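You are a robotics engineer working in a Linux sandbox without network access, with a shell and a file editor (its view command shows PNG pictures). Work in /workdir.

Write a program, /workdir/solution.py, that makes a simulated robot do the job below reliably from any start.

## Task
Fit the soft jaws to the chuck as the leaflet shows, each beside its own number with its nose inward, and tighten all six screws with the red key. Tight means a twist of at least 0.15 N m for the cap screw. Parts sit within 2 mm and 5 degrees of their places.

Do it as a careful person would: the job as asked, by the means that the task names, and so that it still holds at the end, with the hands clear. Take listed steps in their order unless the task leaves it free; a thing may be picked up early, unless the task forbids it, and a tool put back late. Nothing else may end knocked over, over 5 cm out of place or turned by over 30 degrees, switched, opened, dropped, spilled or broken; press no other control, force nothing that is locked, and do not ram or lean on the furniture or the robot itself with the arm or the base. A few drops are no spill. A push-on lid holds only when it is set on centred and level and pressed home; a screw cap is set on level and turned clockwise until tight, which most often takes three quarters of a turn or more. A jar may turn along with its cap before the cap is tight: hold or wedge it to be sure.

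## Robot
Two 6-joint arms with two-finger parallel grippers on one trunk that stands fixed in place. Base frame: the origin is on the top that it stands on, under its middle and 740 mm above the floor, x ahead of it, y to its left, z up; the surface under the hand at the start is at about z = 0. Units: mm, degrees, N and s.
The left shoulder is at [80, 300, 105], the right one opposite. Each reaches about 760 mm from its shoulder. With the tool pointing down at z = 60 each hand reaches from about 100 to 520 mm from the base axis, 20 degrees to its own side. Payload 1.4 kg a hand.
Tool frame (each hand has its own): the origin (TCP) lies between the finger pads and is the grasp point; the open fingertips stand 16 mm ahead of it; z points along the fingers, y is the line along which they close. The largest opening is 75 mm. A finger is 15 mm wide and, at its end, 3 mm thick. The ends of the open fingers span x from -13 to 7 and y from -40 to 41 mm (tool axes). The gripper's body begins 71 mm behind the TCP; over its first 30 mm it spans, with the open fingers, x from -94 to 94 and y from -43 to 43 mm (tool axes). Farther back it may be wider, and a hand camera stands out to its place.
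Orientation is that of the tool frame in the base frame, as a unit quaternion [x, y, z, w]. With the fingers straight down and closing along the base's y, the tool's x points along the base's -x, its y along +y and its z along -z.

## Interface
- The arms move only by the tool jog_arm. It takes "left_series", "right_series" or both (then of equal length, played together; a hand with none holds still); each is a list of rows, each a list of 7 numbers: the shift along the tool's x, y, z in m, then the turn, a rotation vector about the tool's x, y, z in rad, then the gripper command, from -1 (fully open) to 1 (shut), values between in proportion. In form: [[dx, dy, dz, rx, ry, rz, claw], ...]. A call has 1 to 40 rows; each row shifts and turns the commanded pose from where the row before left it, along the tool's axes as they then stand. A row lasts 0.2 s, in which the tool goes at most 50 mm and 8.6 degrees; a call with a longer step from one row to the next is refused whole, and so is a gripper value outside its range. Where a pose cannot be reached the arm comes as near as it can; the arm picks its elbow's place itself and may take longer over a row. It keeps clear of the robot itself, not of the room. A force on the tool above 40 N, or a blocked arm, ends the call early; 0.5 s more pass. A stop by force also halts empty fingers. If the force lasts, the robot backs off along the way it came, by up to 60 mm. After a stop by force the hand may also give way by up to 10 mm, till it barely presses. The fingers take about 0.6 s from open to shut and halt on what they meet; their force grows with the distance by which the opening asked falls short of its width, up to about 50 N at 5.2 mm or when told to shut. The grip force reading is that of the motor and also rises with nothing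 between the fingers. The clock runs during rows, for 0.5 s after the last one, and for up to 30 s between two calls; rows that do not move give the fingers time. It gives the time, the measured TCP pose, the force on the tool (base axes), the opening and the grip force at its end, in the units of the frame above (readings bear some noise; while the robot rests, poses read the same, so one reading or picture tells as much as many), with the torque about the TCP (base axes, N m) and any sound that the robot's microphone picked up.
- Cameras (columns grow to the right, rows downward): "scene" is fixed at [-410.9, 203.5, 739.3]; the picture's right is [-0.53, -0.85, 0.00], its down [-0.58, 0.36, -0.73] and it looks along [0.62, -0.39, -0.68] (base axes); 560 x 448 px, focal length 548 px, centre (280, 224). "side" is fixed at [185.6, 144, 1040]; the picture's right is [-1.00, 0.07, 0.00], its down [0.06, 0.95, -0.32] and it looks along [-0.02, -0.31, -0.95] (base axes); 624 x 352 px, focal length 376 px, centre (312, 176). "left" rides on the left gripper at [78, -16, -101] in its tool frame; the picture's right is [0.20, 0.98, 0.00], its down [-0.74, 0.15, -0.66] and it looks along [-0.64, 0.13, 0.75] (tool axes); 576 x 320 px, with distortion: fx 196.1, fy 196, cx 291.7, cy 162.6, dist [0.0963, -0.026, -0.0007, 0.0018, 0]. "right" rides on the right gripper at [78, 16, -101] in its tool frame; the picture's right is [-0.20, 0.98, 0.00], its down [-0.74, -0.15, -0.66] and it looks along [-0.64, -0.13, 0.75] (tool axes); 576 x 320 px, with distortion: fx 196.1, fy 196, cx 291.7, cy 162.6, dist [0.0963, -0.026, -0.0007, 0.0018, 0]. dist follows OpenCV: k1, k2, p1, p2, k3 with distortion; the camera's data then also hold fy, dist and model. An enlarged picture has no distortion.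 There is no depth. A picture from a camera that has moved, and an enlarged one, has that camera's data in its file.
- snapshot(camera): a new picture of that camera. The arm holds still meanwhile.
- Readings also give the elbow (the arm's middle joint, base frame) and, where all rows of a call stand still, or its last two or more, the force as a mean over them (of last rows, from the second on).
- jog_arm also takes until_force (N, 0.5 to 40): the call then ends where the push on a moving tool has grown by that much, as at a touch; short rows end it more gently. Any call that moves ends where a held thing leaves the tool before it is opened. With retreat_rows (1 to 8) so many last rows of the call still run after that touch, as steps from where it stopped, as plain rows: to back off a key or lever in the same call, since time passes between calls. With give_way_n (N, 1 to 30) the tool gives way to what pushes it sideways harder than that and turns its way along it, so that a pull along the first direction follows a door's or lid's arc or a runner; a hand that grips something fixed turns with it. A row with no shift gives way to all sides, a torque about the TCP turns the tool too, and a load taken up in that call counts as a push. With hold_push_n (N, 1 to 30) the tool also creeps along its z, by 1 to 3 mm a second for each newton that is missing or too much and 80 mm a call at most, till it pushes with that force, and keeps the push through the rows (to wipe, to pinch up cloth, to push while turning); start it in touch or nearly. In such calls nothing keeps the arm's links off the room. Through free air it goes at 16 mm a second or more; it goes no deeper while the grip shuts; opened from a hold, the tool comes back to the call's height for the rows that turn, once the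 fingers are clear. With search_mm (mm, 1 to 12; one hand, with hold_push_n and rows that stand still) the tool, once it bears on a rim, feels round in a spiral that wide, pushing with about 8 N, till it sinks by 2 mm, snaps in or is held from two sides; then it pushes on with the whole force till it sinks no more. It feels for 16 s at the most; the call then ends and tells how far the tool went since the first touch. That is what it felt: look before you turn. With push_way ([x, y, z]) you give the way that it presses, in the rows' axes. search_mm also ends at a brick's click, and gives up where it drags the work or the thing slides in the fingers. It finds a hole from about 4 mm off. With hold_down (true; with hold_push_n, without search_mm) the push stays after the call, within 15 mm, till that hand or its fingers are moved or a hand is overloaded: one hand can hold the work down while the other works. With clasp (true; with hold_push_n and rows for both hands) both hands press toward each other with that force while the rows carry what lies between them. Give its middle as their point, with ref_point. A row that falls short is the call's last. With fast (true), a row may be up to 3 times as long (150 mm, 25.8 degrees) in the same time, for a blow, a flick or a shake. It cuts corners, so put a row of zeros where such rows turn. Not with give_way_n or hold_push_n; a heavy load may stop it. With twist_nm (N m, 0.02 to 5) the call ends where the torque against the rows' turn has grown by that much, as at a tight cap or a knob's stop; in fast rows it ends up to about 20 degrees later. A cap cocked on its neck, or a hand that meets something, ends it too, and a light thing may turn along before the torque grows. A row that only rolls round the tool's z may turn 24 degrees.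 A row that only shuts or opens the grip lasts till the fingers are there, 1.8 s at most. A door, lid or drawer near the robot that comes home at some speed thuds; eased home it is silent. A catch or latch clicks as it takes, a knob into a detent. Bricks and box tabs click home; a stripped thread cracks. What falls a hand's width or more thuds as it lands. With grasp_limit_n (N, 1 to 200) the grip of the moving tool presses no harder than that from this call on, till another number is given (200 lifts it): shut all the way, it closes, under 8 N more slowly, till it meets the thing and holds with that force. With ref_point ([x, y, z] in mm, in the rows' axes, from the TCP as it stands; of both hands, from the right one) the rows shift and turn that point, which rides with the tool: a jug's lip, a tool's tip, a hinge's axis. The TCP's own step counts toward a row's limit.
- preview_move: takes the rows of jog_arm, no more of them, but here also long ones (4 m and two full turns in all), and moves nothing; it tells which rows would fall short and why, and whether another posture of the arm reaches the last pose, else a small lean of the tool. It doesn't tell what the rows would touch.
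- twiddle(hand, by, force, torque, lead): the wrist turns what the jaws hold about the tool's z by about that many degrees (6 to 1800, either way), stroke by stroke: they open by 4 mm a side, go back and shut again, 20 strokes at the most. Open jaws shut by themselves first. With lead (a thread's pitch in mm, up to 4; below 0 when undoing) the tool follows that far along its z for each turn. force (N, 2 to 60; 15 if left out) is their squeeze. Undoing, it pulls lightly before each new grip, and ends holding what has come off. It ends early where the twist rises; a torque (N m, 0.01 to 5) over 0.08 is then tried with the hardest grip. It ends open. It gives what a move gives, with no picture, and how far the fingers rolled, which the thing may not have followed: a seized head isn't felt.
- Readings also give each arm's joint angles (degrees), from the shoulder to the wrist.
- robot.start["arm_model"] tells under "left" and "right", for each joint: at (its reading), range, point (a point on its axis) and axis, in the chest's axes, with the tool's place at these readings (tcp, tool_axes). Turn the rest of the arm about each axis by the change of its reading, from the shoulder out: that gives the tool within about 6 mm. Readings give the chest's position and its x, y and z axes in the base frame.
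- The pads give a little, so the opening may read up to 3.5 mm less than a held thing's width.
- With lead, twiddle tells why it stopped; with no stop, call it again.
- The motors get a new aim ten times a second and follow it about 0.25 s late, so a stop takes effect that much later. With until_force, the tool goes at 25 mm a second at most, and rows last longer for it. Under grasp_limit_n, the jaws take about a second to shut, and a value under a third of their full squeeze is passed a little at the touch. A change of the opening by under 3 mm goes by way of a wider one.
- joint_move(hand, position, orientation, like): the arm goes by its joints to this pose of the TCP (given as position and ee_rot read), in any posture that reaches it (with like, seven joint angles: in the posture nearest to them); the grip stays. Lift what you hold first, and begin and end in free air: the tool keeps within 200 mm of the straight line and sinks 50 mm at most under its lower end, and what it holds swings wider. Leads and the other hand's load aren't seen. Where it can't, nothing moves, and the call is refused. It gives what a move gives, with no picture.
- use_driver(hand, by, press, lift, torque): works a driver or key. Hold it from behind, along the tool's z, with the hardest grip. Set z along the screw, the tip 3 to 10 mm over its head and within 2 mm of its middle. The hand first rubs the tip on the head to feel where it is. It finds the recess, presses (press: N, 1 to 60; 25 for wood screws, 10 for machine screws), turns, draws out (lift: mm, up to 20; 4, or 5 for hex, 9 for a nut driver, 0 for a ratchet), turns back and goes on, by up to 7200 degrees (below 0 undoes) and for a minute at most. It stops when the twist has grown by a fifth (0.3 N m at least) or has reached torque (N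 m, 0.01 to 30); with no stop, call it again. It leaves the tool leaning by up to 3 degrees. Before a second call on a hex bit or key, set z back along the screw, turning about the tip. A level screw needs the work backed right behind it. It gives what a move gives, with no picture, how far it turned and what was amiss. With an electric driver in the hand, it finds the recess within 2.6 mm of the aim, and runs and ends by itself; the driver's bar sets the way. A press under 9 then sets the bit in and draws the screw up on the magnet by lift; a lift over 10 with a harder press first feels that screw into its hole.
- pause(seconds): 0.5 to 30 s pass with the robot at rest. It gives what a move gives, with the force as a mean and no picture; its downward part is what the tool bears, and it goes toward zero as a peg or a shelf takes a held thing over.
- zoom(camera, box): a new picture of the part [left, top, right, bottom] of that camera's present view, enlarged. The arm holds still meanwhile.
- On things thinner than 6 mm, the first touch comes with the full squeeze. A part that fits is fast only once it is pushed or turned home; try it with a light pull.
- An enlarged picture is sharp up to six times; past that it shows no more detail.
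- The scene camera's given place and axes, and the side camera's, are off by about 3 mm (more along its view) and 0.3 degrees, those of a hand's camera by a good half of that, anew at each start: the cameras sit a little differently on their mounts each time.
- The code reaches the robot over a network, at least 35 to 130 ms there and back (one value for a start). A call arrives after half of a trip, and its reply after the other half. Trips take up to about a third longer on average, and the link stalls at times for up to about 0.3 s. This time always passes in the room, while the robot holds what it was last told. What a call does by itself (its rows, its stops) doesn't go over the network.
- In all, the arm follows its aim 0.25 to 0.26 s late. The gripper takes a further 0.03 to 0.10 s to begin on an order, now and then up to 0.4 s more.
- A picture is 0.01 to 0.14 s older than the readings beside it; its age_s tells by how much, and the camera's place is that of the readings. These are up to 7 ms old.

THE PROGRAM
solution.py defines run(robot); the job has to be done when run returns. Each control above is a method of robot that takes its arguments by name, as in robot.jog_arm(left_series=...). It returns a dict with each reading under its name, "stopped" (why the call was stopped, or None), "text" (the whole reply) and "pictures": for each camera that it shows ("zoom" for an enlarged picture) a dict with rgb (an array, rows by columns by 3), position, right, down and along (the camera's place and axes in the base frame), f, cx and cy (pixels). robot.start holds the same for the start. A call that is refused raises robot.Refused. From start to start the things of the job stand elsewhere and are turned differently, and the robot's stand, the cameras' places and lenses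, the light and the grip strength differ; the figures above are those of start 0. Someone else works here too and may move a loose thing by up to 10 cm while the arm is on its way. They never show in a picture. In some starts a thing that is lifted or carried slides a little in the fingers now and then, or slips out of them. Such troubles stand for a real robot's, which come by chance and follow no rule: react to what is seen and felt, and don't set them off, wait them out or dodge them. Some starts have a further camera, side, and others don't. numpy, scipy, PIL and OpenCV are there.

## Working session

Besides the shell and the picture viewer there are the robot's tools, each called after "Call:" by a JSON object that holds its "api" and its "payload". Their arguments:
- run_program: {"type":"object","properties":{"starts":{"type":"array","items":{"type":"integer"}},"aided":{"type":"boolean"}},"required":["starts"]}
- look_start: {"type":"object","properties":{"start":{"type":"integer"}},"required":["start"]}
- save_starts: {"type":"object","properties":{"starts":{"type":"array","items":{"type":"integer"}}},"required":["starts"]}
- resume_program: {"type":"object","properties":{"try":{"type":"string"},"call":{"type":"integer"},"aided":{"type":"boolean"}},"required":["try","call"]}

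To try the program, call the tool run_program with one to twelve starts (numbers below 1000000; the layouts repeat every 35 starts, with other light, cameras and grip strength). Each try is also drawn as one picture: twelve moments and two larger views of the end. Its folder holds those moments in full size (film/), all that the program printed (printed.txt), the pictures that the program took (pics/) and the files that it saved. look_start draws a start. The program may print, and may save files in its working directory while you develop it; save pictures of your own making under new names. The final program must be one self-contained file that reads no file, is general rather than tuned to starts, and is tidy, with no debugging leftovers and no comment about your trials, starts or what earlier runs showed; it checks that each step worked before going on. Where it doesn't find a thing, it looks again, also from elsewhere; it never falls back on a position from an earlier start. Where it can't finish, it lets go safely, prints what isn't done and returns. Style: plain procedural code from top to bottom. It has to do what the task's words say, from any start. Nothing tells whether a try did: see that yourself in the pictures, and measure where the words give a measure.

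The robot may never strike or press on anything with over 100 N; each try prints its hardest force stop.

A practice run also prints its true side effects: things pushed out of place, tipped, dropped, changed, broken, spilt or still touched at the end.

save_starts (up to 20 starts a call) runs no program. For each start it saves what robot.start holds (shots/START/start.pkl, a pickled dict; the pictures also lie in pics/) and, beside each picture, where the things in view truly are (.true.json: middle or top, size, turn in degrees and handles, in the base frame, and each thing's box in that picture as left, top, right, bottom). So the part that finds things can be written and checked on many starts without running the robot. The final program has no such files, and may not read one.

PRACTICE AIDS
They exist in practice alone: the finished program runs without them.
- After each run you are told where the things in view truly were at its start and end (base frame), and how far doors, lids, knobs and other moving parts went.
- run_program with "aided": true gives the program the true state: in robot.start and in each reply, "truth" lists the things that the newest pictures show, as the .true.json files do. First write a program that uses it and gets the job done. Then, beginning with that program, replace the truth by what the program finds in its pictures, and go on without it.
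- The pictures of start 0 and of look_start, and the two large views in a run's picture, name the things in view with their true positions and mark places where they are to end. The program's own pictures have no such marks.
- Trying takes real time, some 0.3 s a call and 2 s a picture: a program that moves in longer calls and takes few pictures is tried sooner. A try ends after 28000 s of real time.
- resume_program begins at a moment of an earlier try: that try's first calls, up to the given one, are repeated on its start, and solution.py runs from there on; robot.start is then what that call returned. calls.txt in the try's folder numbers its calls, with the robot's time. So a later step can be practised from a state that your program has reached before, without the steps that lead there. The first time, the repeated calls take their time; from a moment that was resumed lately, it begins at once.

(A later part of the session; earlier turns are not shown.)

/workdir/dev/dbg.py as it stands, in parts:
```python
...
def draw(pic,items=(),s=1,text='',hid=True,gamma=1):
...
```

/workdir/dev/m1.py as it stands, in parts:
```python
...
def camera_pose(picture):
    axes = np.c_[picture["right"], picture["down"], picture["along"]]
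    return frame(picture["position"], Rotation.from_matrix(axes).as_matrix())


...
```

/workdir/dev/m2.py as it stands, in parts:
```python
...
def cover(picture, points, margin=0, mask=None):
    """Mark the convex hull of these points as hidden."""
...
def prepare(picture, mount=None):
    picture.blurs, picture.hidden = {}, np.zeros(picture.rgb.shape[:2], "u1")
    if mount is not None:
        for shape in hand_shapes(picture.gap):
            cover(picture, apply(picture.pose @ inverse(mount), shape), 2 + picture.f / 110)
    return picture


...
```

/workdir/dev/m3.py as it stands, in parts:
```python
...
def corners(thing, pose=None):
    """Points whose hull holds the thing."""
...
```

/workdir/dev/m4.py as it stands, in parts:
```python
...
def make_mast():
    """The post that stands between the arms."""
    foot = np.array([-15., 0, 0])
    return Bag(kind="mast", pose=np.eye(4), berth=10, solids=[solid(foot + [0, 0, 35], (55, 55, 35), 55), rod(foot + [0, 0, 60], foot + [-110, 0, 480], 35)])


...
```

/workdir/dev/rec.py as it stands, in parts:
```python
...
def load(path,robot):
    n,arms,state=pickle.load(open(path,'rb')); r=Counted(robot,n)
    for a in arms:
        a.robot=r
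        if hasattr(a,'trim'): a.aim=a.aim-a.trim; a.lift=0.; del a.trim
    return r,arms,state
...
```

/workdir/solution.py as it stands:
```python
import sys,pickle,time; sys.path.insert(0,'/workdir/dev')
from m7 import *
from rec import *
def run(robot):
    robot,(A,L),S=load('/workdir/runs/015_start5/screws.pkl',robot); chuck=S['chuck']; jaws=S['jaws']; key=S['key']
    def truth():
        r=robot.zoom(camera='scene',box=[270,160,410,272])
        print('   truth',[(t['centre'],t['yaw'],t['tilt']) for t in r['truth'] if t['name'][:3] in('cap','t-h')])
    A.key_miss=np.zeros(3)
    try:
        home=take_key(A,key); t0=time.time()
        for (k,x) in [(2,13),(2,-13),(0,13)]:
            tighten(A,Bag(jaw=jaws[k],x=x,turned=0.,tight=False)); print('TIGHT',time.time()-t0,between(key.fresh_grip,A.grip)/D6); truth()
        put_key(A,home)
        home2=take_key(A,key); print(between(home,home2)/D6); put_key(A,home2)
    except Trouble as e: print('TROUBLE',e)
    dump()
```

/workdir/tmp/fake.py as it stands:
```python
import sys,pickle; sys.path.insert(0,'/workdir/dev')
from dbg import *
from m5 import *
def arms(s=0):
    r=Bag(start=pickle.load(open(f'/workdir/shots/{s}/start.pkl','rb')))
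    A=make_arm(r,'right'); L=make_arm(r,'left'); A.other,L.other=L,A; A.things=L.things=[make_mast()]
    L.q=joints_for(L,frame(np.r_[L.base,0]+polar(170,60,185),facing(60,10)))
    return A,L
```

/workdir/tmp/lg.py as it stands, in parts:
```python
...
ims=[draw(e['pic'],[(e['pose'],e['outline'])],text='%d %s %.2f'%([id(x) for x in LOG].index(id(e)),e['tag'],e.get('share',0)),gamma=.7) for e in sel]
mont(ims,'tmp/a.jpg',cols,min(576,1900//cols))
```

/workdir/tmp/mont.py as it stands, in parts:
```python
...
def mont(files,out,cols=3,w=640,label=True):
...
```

```bash
cd /workdir; cat $(ls -d runs/*|tail -1)/printed.txt | cut -c1-170
```

```text
key hover 0.0 60.0 0.9117647058823529 93 [ 0.92 -0.54 -0.77 -0.07 -0.85 -0.32] [1.08 0.16 0.19 0.11 0.27 0.17]
grasp key 16.9 59.8
in hand 0.85 66 [-1.07  0.43 -1.13 -0.04  0.77 -0.04] [0.57 0.16 0.15 0.17 0.68 0.42] gap 16.9
in hand 0.82 65 [ 1.85 -0.32  0.25  0.15  1.32  0.68] [0.7  0.17 0.2  0.19 0.77 0.45] gap 16.9
strokes 60.0 -60.0 touch [-1.71 -1.63 -3.21]
   entry 0 0 [-1.85 -0.08 -4.64] 0
      hold [-0.4  0.7  0.5] 0.9
   stroke 120 [-0.23  2.18 -0.92] 2.3 0 0.01 None
   entry 0 0 [ 0.15  0.79 -4.44] 0
   stroke 240 [ 0.99  1.27 -1.12] 2.1 0 0.03 None
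   entry 0 0 [ 0.39  0.13 -4.4 ] 0
   stroke 360 [ 1.34  0.46 -1.27] 1.9 0 0.04 None
   entry 0 0 [ 0.78 -0.13 -4.04] 0
   stroke 480 [ 1.48 -0.66 -1.62] 1.6 0 -0.02 None
   entry 0 0 [ 0.71 -0.01 -4.49] 0
   stroke 600 [ 1.67 -0.64 -1.6 ] 1.6 0 0.03 None
   entry 0 0 [ 0.96  0.24 -4.1 ] 0
   stroke 720 [ 1.8  -0.83 -1.45] 1.8 0 0.05 None
   entry 0 0 [ 1.17 -0.17 -4.21] 0
   stroke 840 [ 1.62 -1.   -1.77] 1.4 0 0.06 None
   entry 0 0 [ 0.75  0.   -3.71] 0
   stroke 960 [ 1.64 -0.76 -1.72] 1.5 0 0.03 None
   entry 0 0 [ 1.04  0.28 -3.95] 0
   stroke 1080 [ 1.61 -0.67 -1.64] 1.6 0 0.05 None
   entry 0 0 [ 1.02 -0.08 -4.16] 1
   stroke 1200 [ 1.73 -0.74 -2.08] 1.1 0 0.02 None
   entry 0 0 [ 0.74  0.1  -3.98] 0
   stroke 1320 [ 1.54 -0.78 -2.23] 1.0 0 0.04 None
   entry 0 0 [ 0.9   0.06 -4.2 ] 0
   stroke 1440 [ 1.87 -0.87 -2.01] 1.2 0 0.02 None
   entry 0 0 [ 1.24  0.19 -4.16] 0
   stroke 1462 [ 2.75  1.39 -1.56] 1.6 98 -0.02 stopped in row 4 (right hand): the torque grew by the amount asked; the commanded pose is now the measured one
   wring 3 0.33
   wring 6 0.37
TIGHT 211.9784595966339 [-2.51 -1.07  0.27 -0.1   0.85 -0.  ]
   truth [([415.0, -221.0, 81.0], -18.0, 0), ([457.0, -466.0, 18.0], -104.0, 0), ([637.0, -192.0, 5.0], 40.0, 83), ([403.0, -317.0, 81.0], 66.0, 0), ([396.0, -292.0, 76.0
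in hand 0.86 65 [-0.41  0.42 -2.83  0.16  1.9   0.74] [0.85 0.2  0.22 0.2  0.81 0.43] gap 17.1
strokes 60.0 -60.0 touch [-2.82 -2.42 -2.13]
   entry 0 0 [ 0.97 -0.17 -4.22] 0
      hold [-0.5  2.   0.5] 2.1
   stroke 120 [ 0.95 -1.61 -0.25] 1.9 0 0.04 None
   entry 0 0 [-0.09  0.57 -4.34] 0
   stroke 240 [ 1.36 -1.64 -0.03] 2.1 0 0.03 None
   entry 0 0 [ 0.47  0.32 -4.1 ] 0
   stroke 360 [ 0.86 -1.44 -0.09] 2.0 0 0.03 None
   entry 0 0 [ 0.78  0.13 -4.02] 0
   stroke 480 [ 1.01 -1.32 -0.18] 1.9 0 0.04 None
   entry 0 0 [ 0.91 -0.09 -4.19] 0
   stroke 600 [ 0.9  -1.52  0.08] 2.2 0 0.03 None
   entry 0 0 [ 0.86 -0.09 -4.17] 0
   stroke 720 [ 1.1  -1.37 -0.4 ] 1.7 0 0.04 None
   entry 0 0 [ 0.92 -0.   -3.94] 0
   stroke 840 [ 0.97 -1.53 -0.22] 1.9 0 0.02 None
   entry 0 0 [-1.47 -1.01  1.57] -66
   entry 0 0 [ 1.15  0.19 -3.88] 0
   stroke 960 [ 0.89 -1.56 -0.31] 1.8 0 0.01 None
   entry 0 0 [-1.36 -0.19  1.55] -66
   entry 0 0 [-0.95  0.28  1.86] -66
   entry 1 2 [0.24 2.7  1.95] -66
   entry 1 -2 [ 0.31 -3.14  0.95] -66
   entry 2 0 [ 0.83 -2.81 -1.75] -66
TROUBLE the key doesn't find a screw's socket
```

```bash
cd /workdir; cat runs/011_start0/solution.py; cat tmp/mont.py; python - <<'EOF'
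import sys; sys.path.insert(0,'tmp')
from fake import *
P=pickle.load(open('runs/011_start0/pics.pkl','rb'))
print(type(P),len(P)); print(type(P[0]), [type(x) for x in P])
EOF
```

```text
import sys,pickle,time; sys.path.insert(0,'/workdir/dev')
from m5 import *
np.set_printoptions(precision=2,suppress=True,linewidth=200)
def run(robot):
    A=make_arm(robot,'right'); L=make_arm(robot,'left'); A.other,L.other=L,A; A.things=L.things=[make_mast()]
    park(L,60); park(A,-40); pics=[]
    for h in (-70,-40,-10,20,50,80):
        travel(A,lookout(A,h)); p=wide_view(A); pics.append(p); print(h,spot_chuck(p)[0],A.q/DEG); p.blurs={}
    pickle.dump((pics,robot.start['truth'],A.mount),open('pics.pkl','wb'))
import sys, cv2, numpy as np
def mont(files,out,cols=3,w=640,label=True):
    ims=[]
    for f in files:
        im=cv2.imread(f) if isinstance(f,str) else f
        sc=w/im.shape[1]
        im=cv2.resize(im,None,fx=sc,fy=sc,interpolation=cv2.INTER_AREA if sc<1 else cv2.INTER_CUBIC)
        if label and isinstance(f,str): cv2.putText(im,f.split('/')[-1][:-4],(4,16),0,0.5,(0,255,255),1)
        ims.append(im)
    rows=[]
    for k in range(0,len(ims),cols):
        g=ims[k:k+cols]; h=max(i.shape[0] for i in g)
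        row=np.zeros((h,w*min(cols,len(ims)),3),np.uint8)
        for j,i in enumerate(g): row[:i.shape[0],j*w:j*w+i.shape[1]]=i[:,:w]
        rows.append(row)
    cv2.imwrite(out,np.vstack(rows))
if __name__=='__main__':
    mont(sys.argv[4:],sys.argv[1],int(sys.argv[2]),int(sys.argv[3]))
<class 'tuple'> 3
<class 'list'> [<class 'list'>, <class 'list'>, <class 'numpy.ndarray'>]
```

```bash
cd /workdir; python - <<'EOF'
import sys; sys.path.insert(0,'tmp')
from fake import *
ims=[]
for s in range(35):
    d=pickle.load(open(f'shots/{s}/start.pkl','rb'))
    im=d['pictures']['right']['rgb'][...,::-1].copy(); cv2.putText(im,str(s),(5,25),0,.9,(0,255,255),2); ims.append(im)
mont(ims,'tmp/a.jpg',5,380)
EOF
```

```text
(no output)
```

View /workdir/tmp/a.jpg

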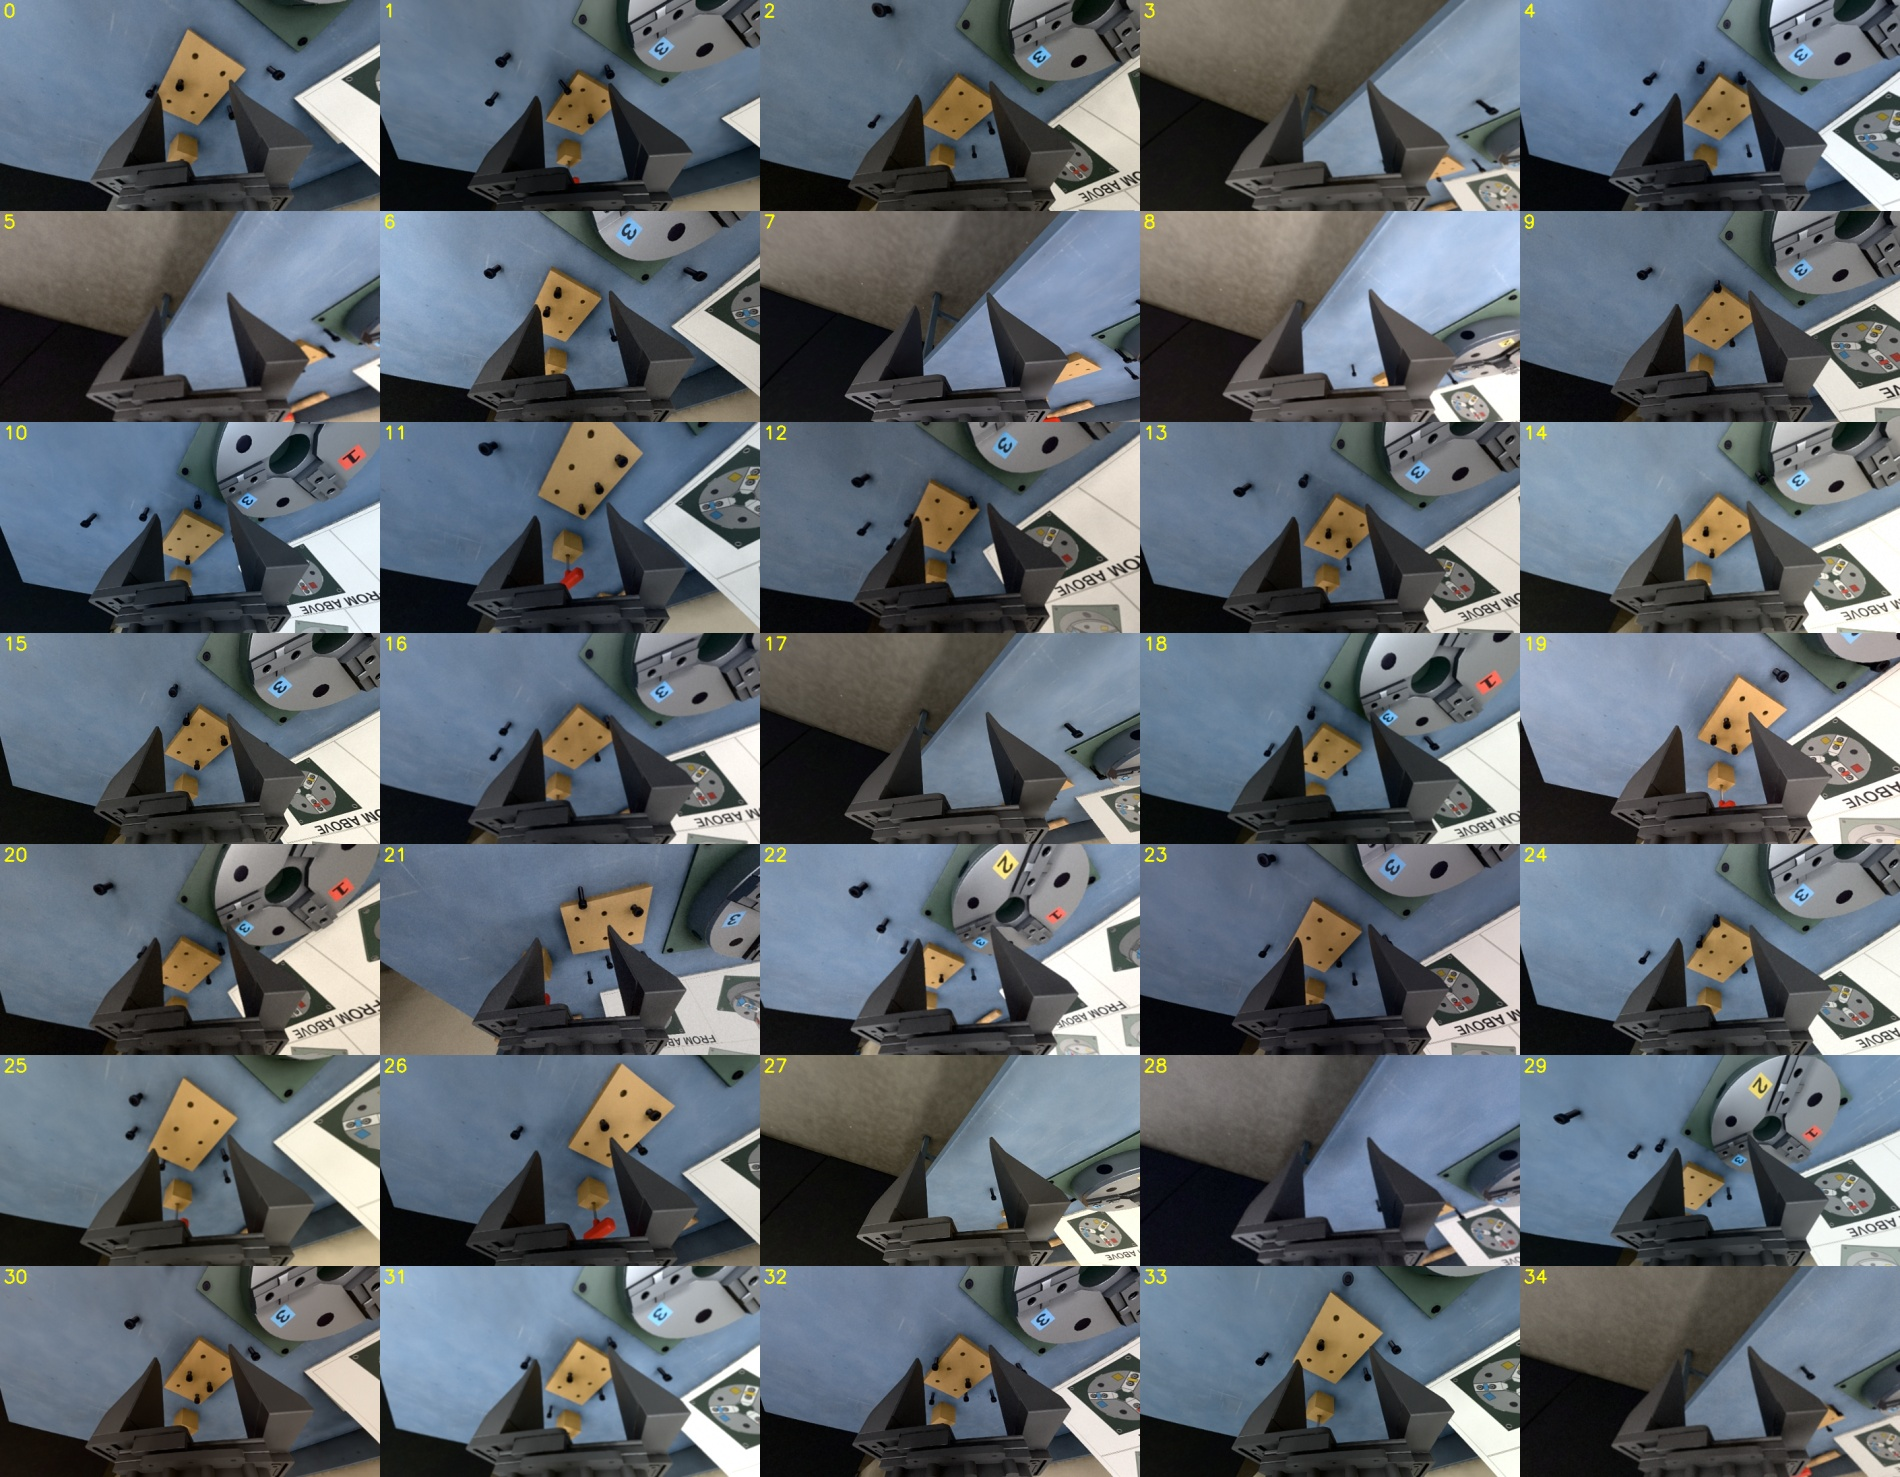

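```bash
cd /workdir; cat > tmp/mast.py <<'EOF'
from fake import *
from m7 import *
ims=[]
for s in (0,11,21,19,13,31):
    d=pickle.load(open(f'/workdir/shots/{s}/start.pkl','rb'))
    for cam in ('scene','side'):
        if cam not in d['pictures']: continue
        q=d['pictures'][cam]; p=prepare(Bag(rgb=q['rgb'],f=q['f'],cx=q['cx'],cy=q['cy'],pose=camera_pose(q)))
        m=make_mast()
        for part in m.solids: cover(p,corners(Bag(pose=m.pose,solids=[part])))
        ims.append(draw(p,[],text=f'{s} {cam}'))
mont(ims[:9],'/workdir/tmp/a.jpg',3,624)
EOF
cd tmp; python mast.py
```

```text
(no output)
```

View /workdir/tmp/a.jpg

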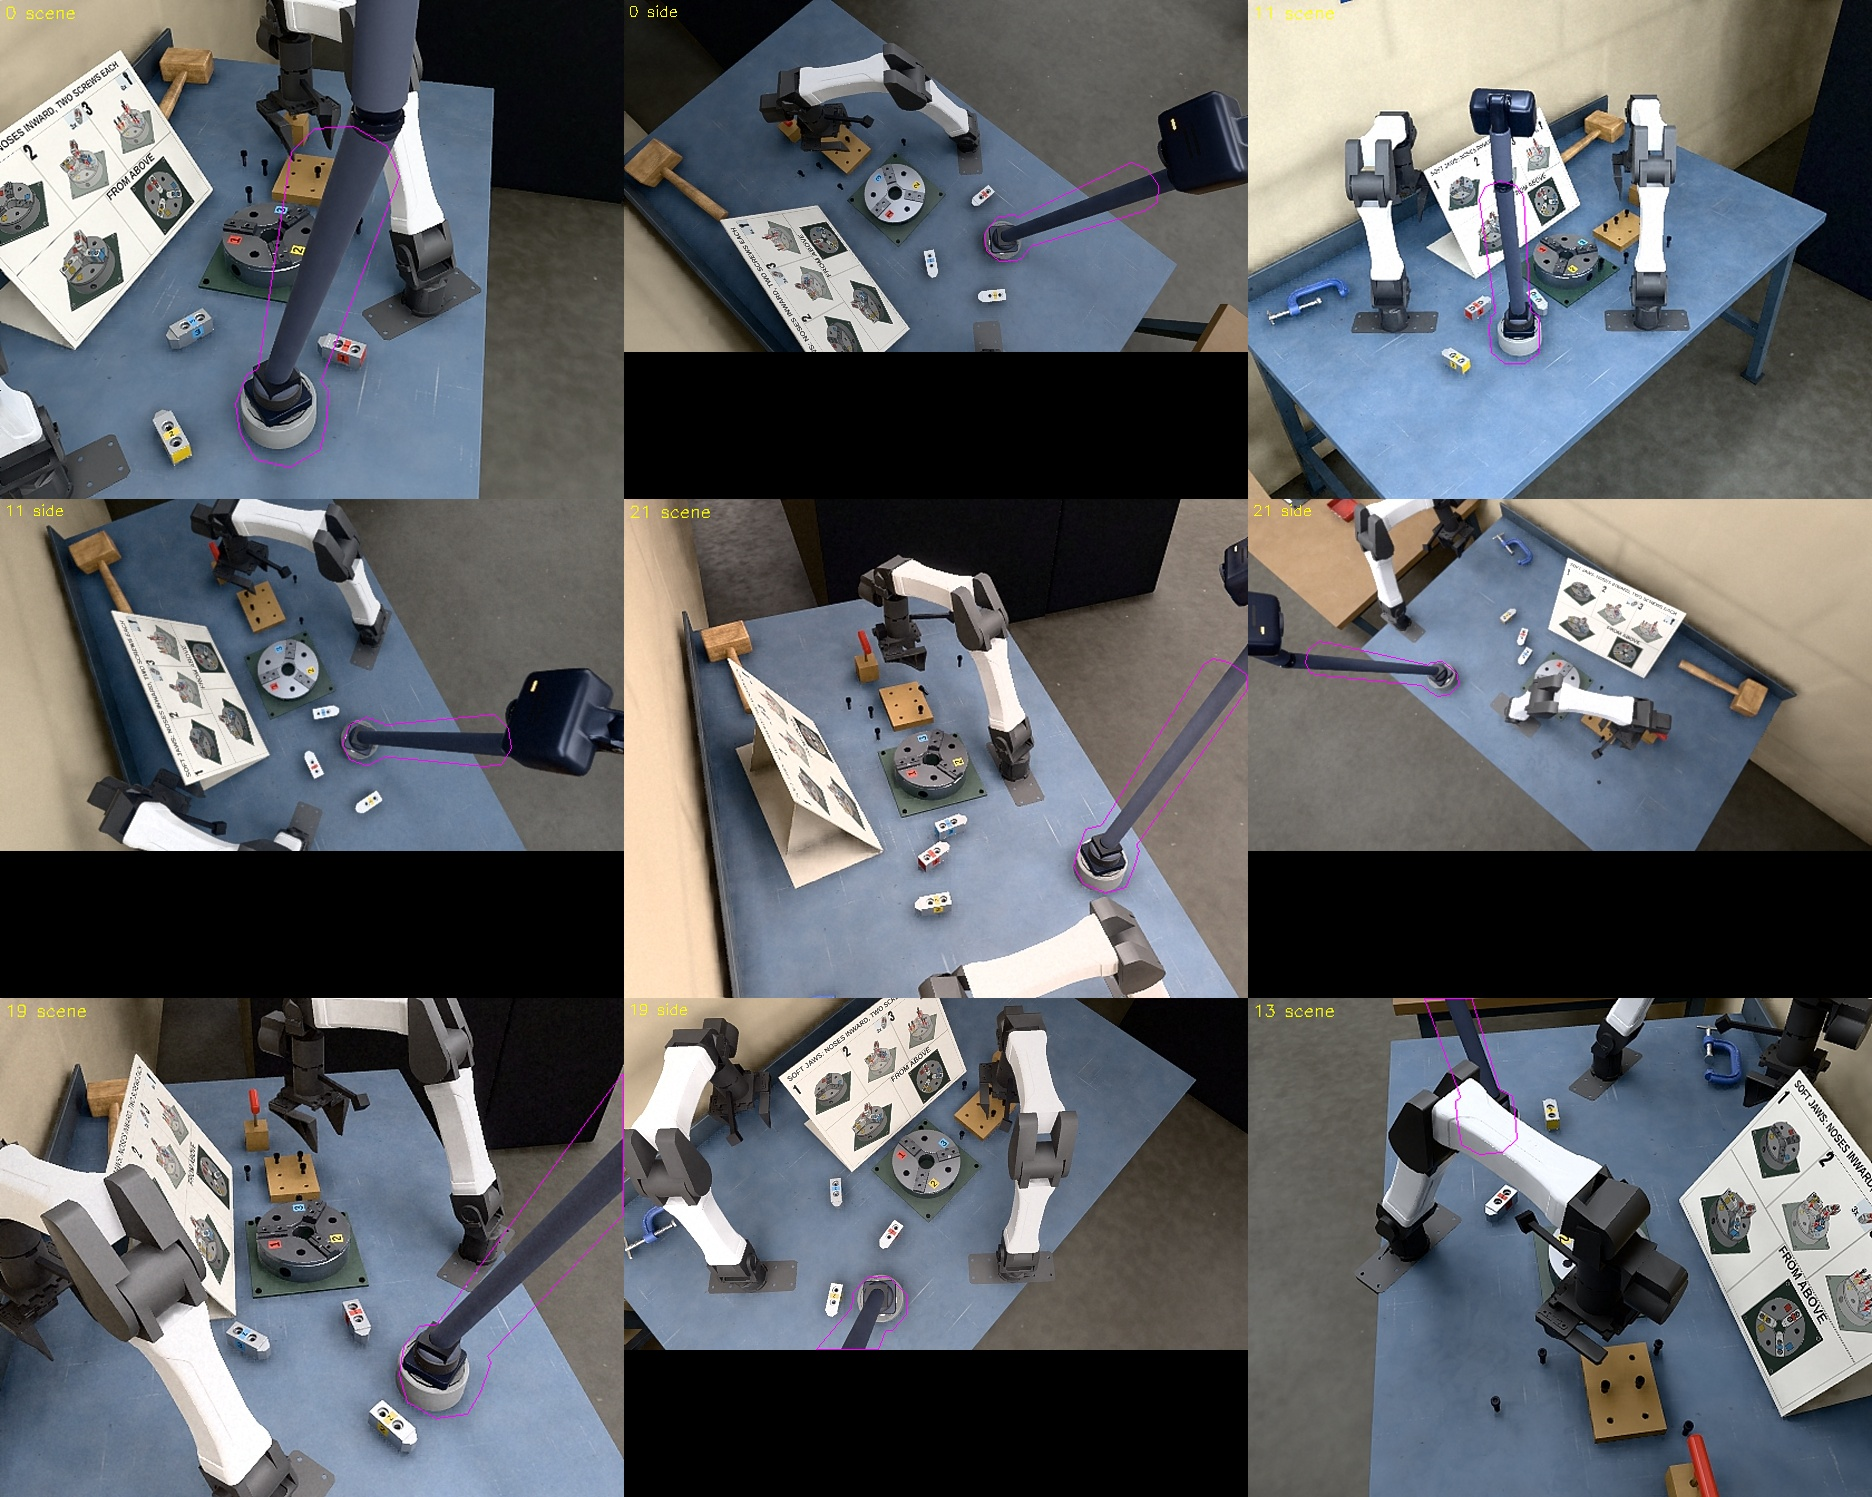

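```bash
cd /workdir; grep -v "^cal" runs/013_start5/printed.txt | cut -c1-170 | head -70; cat runs/012_start5/solution.py; grep -n "stopped\|leaves\|slip" -r runs/*/printed.txt | head
```

```text
jaw? 0 [216.6   80.46  22.  ] 0.85 0.89 112 [210.04  61.44   6.56] -45
jaw? 1 [216.6   80.46  22.  ] 0.85 0.88 111 [210.11  61.55   6.53] -45
jaw? 2 [ 266.03 -131.81   22.  ] 0.86 0.96 121 [ 259.89 -133.98    4.66] 150
[-9.   -9.08 -9.08 -9.16 -9.16 -9.24 -9.32 -9.4   1.68  1.81 -9.08  1.73 -9.16  1.65  1.57  1.49]
hover 0.8947368421052632 [-3.22  0.7   1.31  0.01  0.01  0.02] [0.43 0.3  0.39 0.61 0.43 0.22]
at grasp [-1.5   1.55 -0.63 -0.    0.   -0.  ] [0.6, 0.1, 0.3]
59.7 25.9
in hand 0.91 60 [-0.32 -1.53 -0.15 -0.31  0.33  0.91] [0.41 0.28 0.28 0.55 0.33 0.21] gap 25.9
in hand 0.94 64 [ 0.03 -0.18  0.04 -0.28  0.01  0.01] [0.39 0.27 0.26 0.54 0.32 0.22] gap 25.9
chuck 0.9694656488549618 127 [-0.38 -0.16  0.46  0.09 -0.41 -0.08] [0.09 0.12 0.17 0.2  0.21 0.09]
settle [-0.3   0.18 -0.57] [ 0.02 -0.35  8.43 -0.1  -0.08 -0.01] [1.6, -0.1, -0.4]
5 [ 0.18 -0.49  6.23 -0.1  -0.08 -0.01] [0.2, 0.0, -0.6]
3 [ 0.27 -0.42  4.03 -0.1  -0.08 -0.01] [0.7, -0.4, -0.9]
1 [ 0.86 -0.35  2.17 -0.25 -0.14 -0.11] [0.5, 0.4, -1.3]
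-1 [ 0.73 -0.35  1.77 -0.25 -0.14 -0.11] [1.4, 0.6, 2.9]
-3 [ 0.56 -0.75  1.65 -0.2  -0.03  0.04] [0.5, 0.5, 4.0]
-5 [ 0.65 -0.59  1.7   0.03  0.25  0.04] [1.9, 0.6, 4.8]
wiggle [ 0.52 -0.83  2.   -0.04  0.4   0.04] [0.5, 0.1, 2.6]
wiggle [-0.08 -1.49  1.93 -0.25  0.48  0.05] [1.4, 0.7, 3.5]
in hand 0.93 63 [-0.25 -0.18 -0.07 -0.35  0.28  0.1 ] [0.38 0.26 0.25 0.53 0.33 0.21] gap 25.9
[-0.34 -1.67  1.86 -0.6   0.75  0.15]
seated 0.8842105263157894 [ 0.24  0.06  2.06 -0.15 -0.94 -0.32]
[ 1.84  1.74  0.97  1.33 -9.16 -9.24 -9.32 -9.4  -9.   -9.08 -9.08 -9.16 -9.16 -9.24 -9.32 -9.4 ]
hover 0.11304347826086956 [ 9.03 -8.32  3.31 -0.    0.01 -0.  ] [3.29 1.92 4.1  3.09 2.06 1.24]
at grasp [-0.11  0.18 -2.4  -0.    0.    0.  ] [-0.3, 0.1, 0.2]
29.0 0.0
in hand 0.0 0 [-0.46 -0.37 -0.26 -0.    0.    0.  ] [99. 99. 99. 99. 99. 99.] gap 0.0
in hand 0.24 13 [-3.47 -3.13 -1.32 -1.07  0.56  1.14] [1.17 1.12 1.55 1.79 2.25 0.93] gap 0.0
chuck 1.0 112 [-0.56  0.34 -0.08  0.31  0.03 -0.01] [0.08 0.11 0.16 0.26 0.19 0.11]
settle [-0.38  0.29  0.95] [-0.49  0.21  9.95 -0.12 -0.11  0.02] [1.2, 0.3, -0.3]
5 [-1.06  0.03  4.55 -0.12 -0.11  0.02] [-0.1, -0.5, 0.6]
3 [-0.61 -0.26  3.13 -0.1  -0.23 -0.09] [0.2, 0.6, 0.6]
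1 [-0.79 -0.64  0.23 -0.28  0.21 -0.1 ] [-0.4, 0.2, 1.2]
-1 [-0.13 -0.21 -0.39 -0.15  0.11 -0.1 ] [-1.8, 0.8, 0.2]
-3 [-0.71 -0.73 -2.6  -0.26  0.09 -0.21] [-1.0, 0.1, -0.1]
-5 [-0.36 -0.49 -4.28 -0.15  0.11 -0.1 ] [0.3, 0.3, 0.5]
wiggle [ 0.12 -0.31 -4.82  0.   -0.1  -0.21] [1.5, -0.4, 0.2]
wiggle [-0.58  0.36 -4.88 -0.16  0.11 -0.21] [1.0, -1.0, 0.3]
in hand 0.21 12 [ 0.7   2.58 -2.64 -0.24  1.57  0.16] [0.6  1.11 1.08 2.07 0.77 0.63] gap 0.0
[-0.58  0.36 -4.88 -0.16  0.11 -0.21]
seated 0.19130434782608696 [ 2.8   1.7  -2.44  0.03 -0.3   0.47]
[ 1.81  1.5   1.24 -9.16 -9.16 -9.24 -9.32 -9.4  -9.   -9.08 -9.08  1.53 -9.16  1.72  1.66  1.6 ]
hover 0.9304347826086956 [ 0.1  -1.51 -0.29 -0.01  0.01 -0.  ] [0.21 0.23 0.34 0.46 0.23 0.17]
at grasp [-2.41  0.19 -0.77  0.   -0.    0.  ] [0.2, 0.3, 0.2]
60.1 25.7
in hand 0.93 79 [-0.21  1.1  -0.02  0.3   0.23 -0.15] [0.18 0.2  0.21 0.38 0.17 0.2 ] gap 25.7
in hand 0.92 78 [-0.13  0.   -0.05 -0.08  0.26 -0.08] [0.18 0.22 0.2  0.41 0.18 0.22] gap 25.7
chuck 1.0 117 [-0.51 -1.04 -0.22  0.2  -0.09  0.01] [0.08 0.1  0.15 0.19 0.17 0.1 ]
settle [-0.13  0.56 -0.44] [ 0.61 -0.02  8.56 -0.01 -0.1  -0.2 ] [0.0, 0.7, -0.3]
5 [ 0.74  0.16  4.26 -0.01 -0.1  -0.2 ] [0.5, -0.3, -0.7]
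3 [ 0.83  0.29  2.85 -0.08 -0.02 -0.04] [-0.9, 0.0, 0.5]
1 [ 0.26  0.38  2.92 -0.24  0.   -0.2 ] [1.3, 0.4, 2.2]
-1 [ 0.76  0.35  2.52 -0.24  0.   -0.2 ] [-1.0, -0.1, 1.0]
-3 [ 1.01  0.17  2.62 -0.24  0.   -0.04] [1.5, 1.3, 3.7]
-5 [ 0.36  0.36  2.32 -0.24  0.   -0.2 ] [-0.7, 0.7, 3.4]
wiggle [ 0.18  0.28  2.54 -0.7   0.21 -0.19] [-0.2, 0.4, 4.4]
wiggle [ 0.34 -0.22  2.56 -0.54  0.2  -0.1 ] [0.6, -0.2, 3.0]
in hand 0.93 79 [-0.09 -0.06  0.26 -0.07 -0.08 -0.01] [0.18 0.22 0.21 0.4  0.18 0.22] gap 25.7
[ 0.25 -0.28  2.82 -0.62  0.12 -0.11]
seated 0.9130434782608695 [-0.77  0.27  3.02 -0.06  0.38  0.2 ]
CHECKPOINT jaws call 139
import sys,pickle,time; sys.path.insert(0,'/workdir/dev')
from m5 import *
from rec import *
def run(robot):
    robot=Counted(robot)
    A=make_arm(robot,'right'); L=make_arm(robot,'left'); A.other,L.other=L,A; A.things=L.things=[make_mast()]
    park(L,60); park(A,-45)
    chuck=find_chuck(A)
    tr=robot.start['truth']
    for t in tr:
        if t['name']=='soft jaw':
            T=flat(*t['centre'][:2],0,t['yaw']+180)@frame((-8.5,0,0))
            P,q=viewpoints(A,T[:3,3]+[0,0,20],(15,0,110),range(-60,61,20),(0,15,30),(0,),5)
            if not len(P): continue
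            for V in spread_out(A,P,q,2):
                travel(A,V); p=view(A,corners(make_jaw(0,T)),20)
                f=max([locate(p,make_jaw(k,T),[T],12,(15,15,15,4,4,5),False) for k in range(3)],key=lambda f:f.count)
                print('jaw',round(f.share,2),f.pose[:3,3]-T[:3,3],f.pose[:3,2],wrap(yaw_of(f.pose)-yaw_of(T)))
    save('cal',robot,[A,L],chuck=chuck,truth=tr)
runs/011_start0/printed.txt:5:travel stopped: stopped in row 15 (right hand): the force on the tool passed its limit at 40 N (the readings are from after the stop); the commanded pose is now the measured one
runs/011_start25/printed.txt:5:travel stopped: stopped in row 14 (right hand): the force on the tool passed its limit at 40 N (the readings are from after the stop); the commanded pose is now the measured one
runs/025_start5/printed.txt:31:   end [ 188.83   21.91 -157.38] 108.2 0.02 [-1.6, 0.6, -0.3] stopped in row 3 (right hand): the torque grew by the amount asked; the commanded pose is now the measured one
runs/026_start5/printed.txt:73:   end [ 3.14  0.84 -5.85] 71.6 -0.0 [0.0, 0.1, -0.5] stopped in row 8 (right hand): the torque grew by the amount asked; the commanded pose is now the measured one
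runs/027_start5/printed.txt:32:   stroke 1460 [ 3.49  0.96 -0.74] 2.5 68 -0.05 stopped in row 10 (right hand): the torque grew by the amount asked; the commanded pose is now the measured one
runs/028_start5/printed.txt:32:   stroke 1462 [ 2.75  1.39 -1.56] 1.6 98 -0.02 stopped in row 4 (right hand): the torque grew by the amount asked; the commanded pose is now the measured one
```

```bash
cd /workdir; cat runs/011_start0/printed.txt | cut -c1-200; cat runs/011_start25/printed.txt | cut -c1-200;  grep -v "^cal " runs/012_start25/printed.txt | cut -c1-220
```

```text
-70 0.0 [-69.61 -15.54  98.44  82.72   0.35  -0.09]
-40 54 [-40.13 -15.39  98.85  82.77  -0.15  -0.06]
-10 59 [-10.07 -15.1   98.65  82.94   0.05  -0.25]
20 214 [ 19.35 -15.22  98.53  82.89  -0.31  -0.81]
travel stopped: stopped in row 15 (right hand): the force on the tool passed its limit at 40 N (the readings are from after the stop); the commanded pose is now the measured one
50 232 [ 49.3  -15.49  99.02  82.72  -0.61  -0.82]
80 246 [ 79.39 -15.52  98.6   82.88   0.15  -0.16]
-70 0.0 [-69.47 -15.27  98.27  82.53   0.32   0.05]
-40 68 [-39.81 -15.81  99.42  82.54  -0.29  -0.32]
-10 67 [ -9.46 -15.76  99.45  82.26  -0.07   0.48]
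20 239 [ 20.   -14.97  98.84  82.59  -0.08  -0.17]
travel stopped: stopped in row 14 (right hand): the force on the tool passed its limit at 40 N (the readings are from after the stop); the commanded pose is now the measured one
50 243 [ 49.93 -15.69  99.58  82.4   -0.36  -0.21]
80 237 [ 79.81 -15.99  98.92  83.18   0.2   -0.24]
leaflet [412.19  58.51] -46.00000000000001
calibrated 1.2955683569283376 [-0.   -0.1  -0.51  1.66 -1.75 -0.05] [-0.    0.1   0.06 -0.02 -0.09  0.  ] [ 3.23  1.48  1.14 -0.15 -0.05 -0.24] [ 272.38 -141.79   61.1 ] 45.729547847591896
leaflet [404.47  69.85] -44.00000000000002
jaw 0.97 [-11.51   3.41  10.24] [ 0.01 -0.01  1.  ] 1.3671853647651915
jaw 0.37 [-9.03 -2.48 10.23] [-0.    0.04  1.  ] 2.2397614086926865
jaw 0.98 [-10.01   3.92  11.23] [ 0.01 -0.02  1.  ] 0.3883972201778363
jaw 0.93 [-12.34   4.49  11.38] [ 0.02 -0.01  1.  ] 0.8106809628244491
jaw 0.96 [-10.36   3.89   8.66] [ 0.01 -0.02  1.  ] 0.9754890218322316
jaw 0.93 [-9.18  3.12  8.43] [ 0.01 -0.01  1.  ] 0.8273096047363424
CHECKPOINT cal call 48
```

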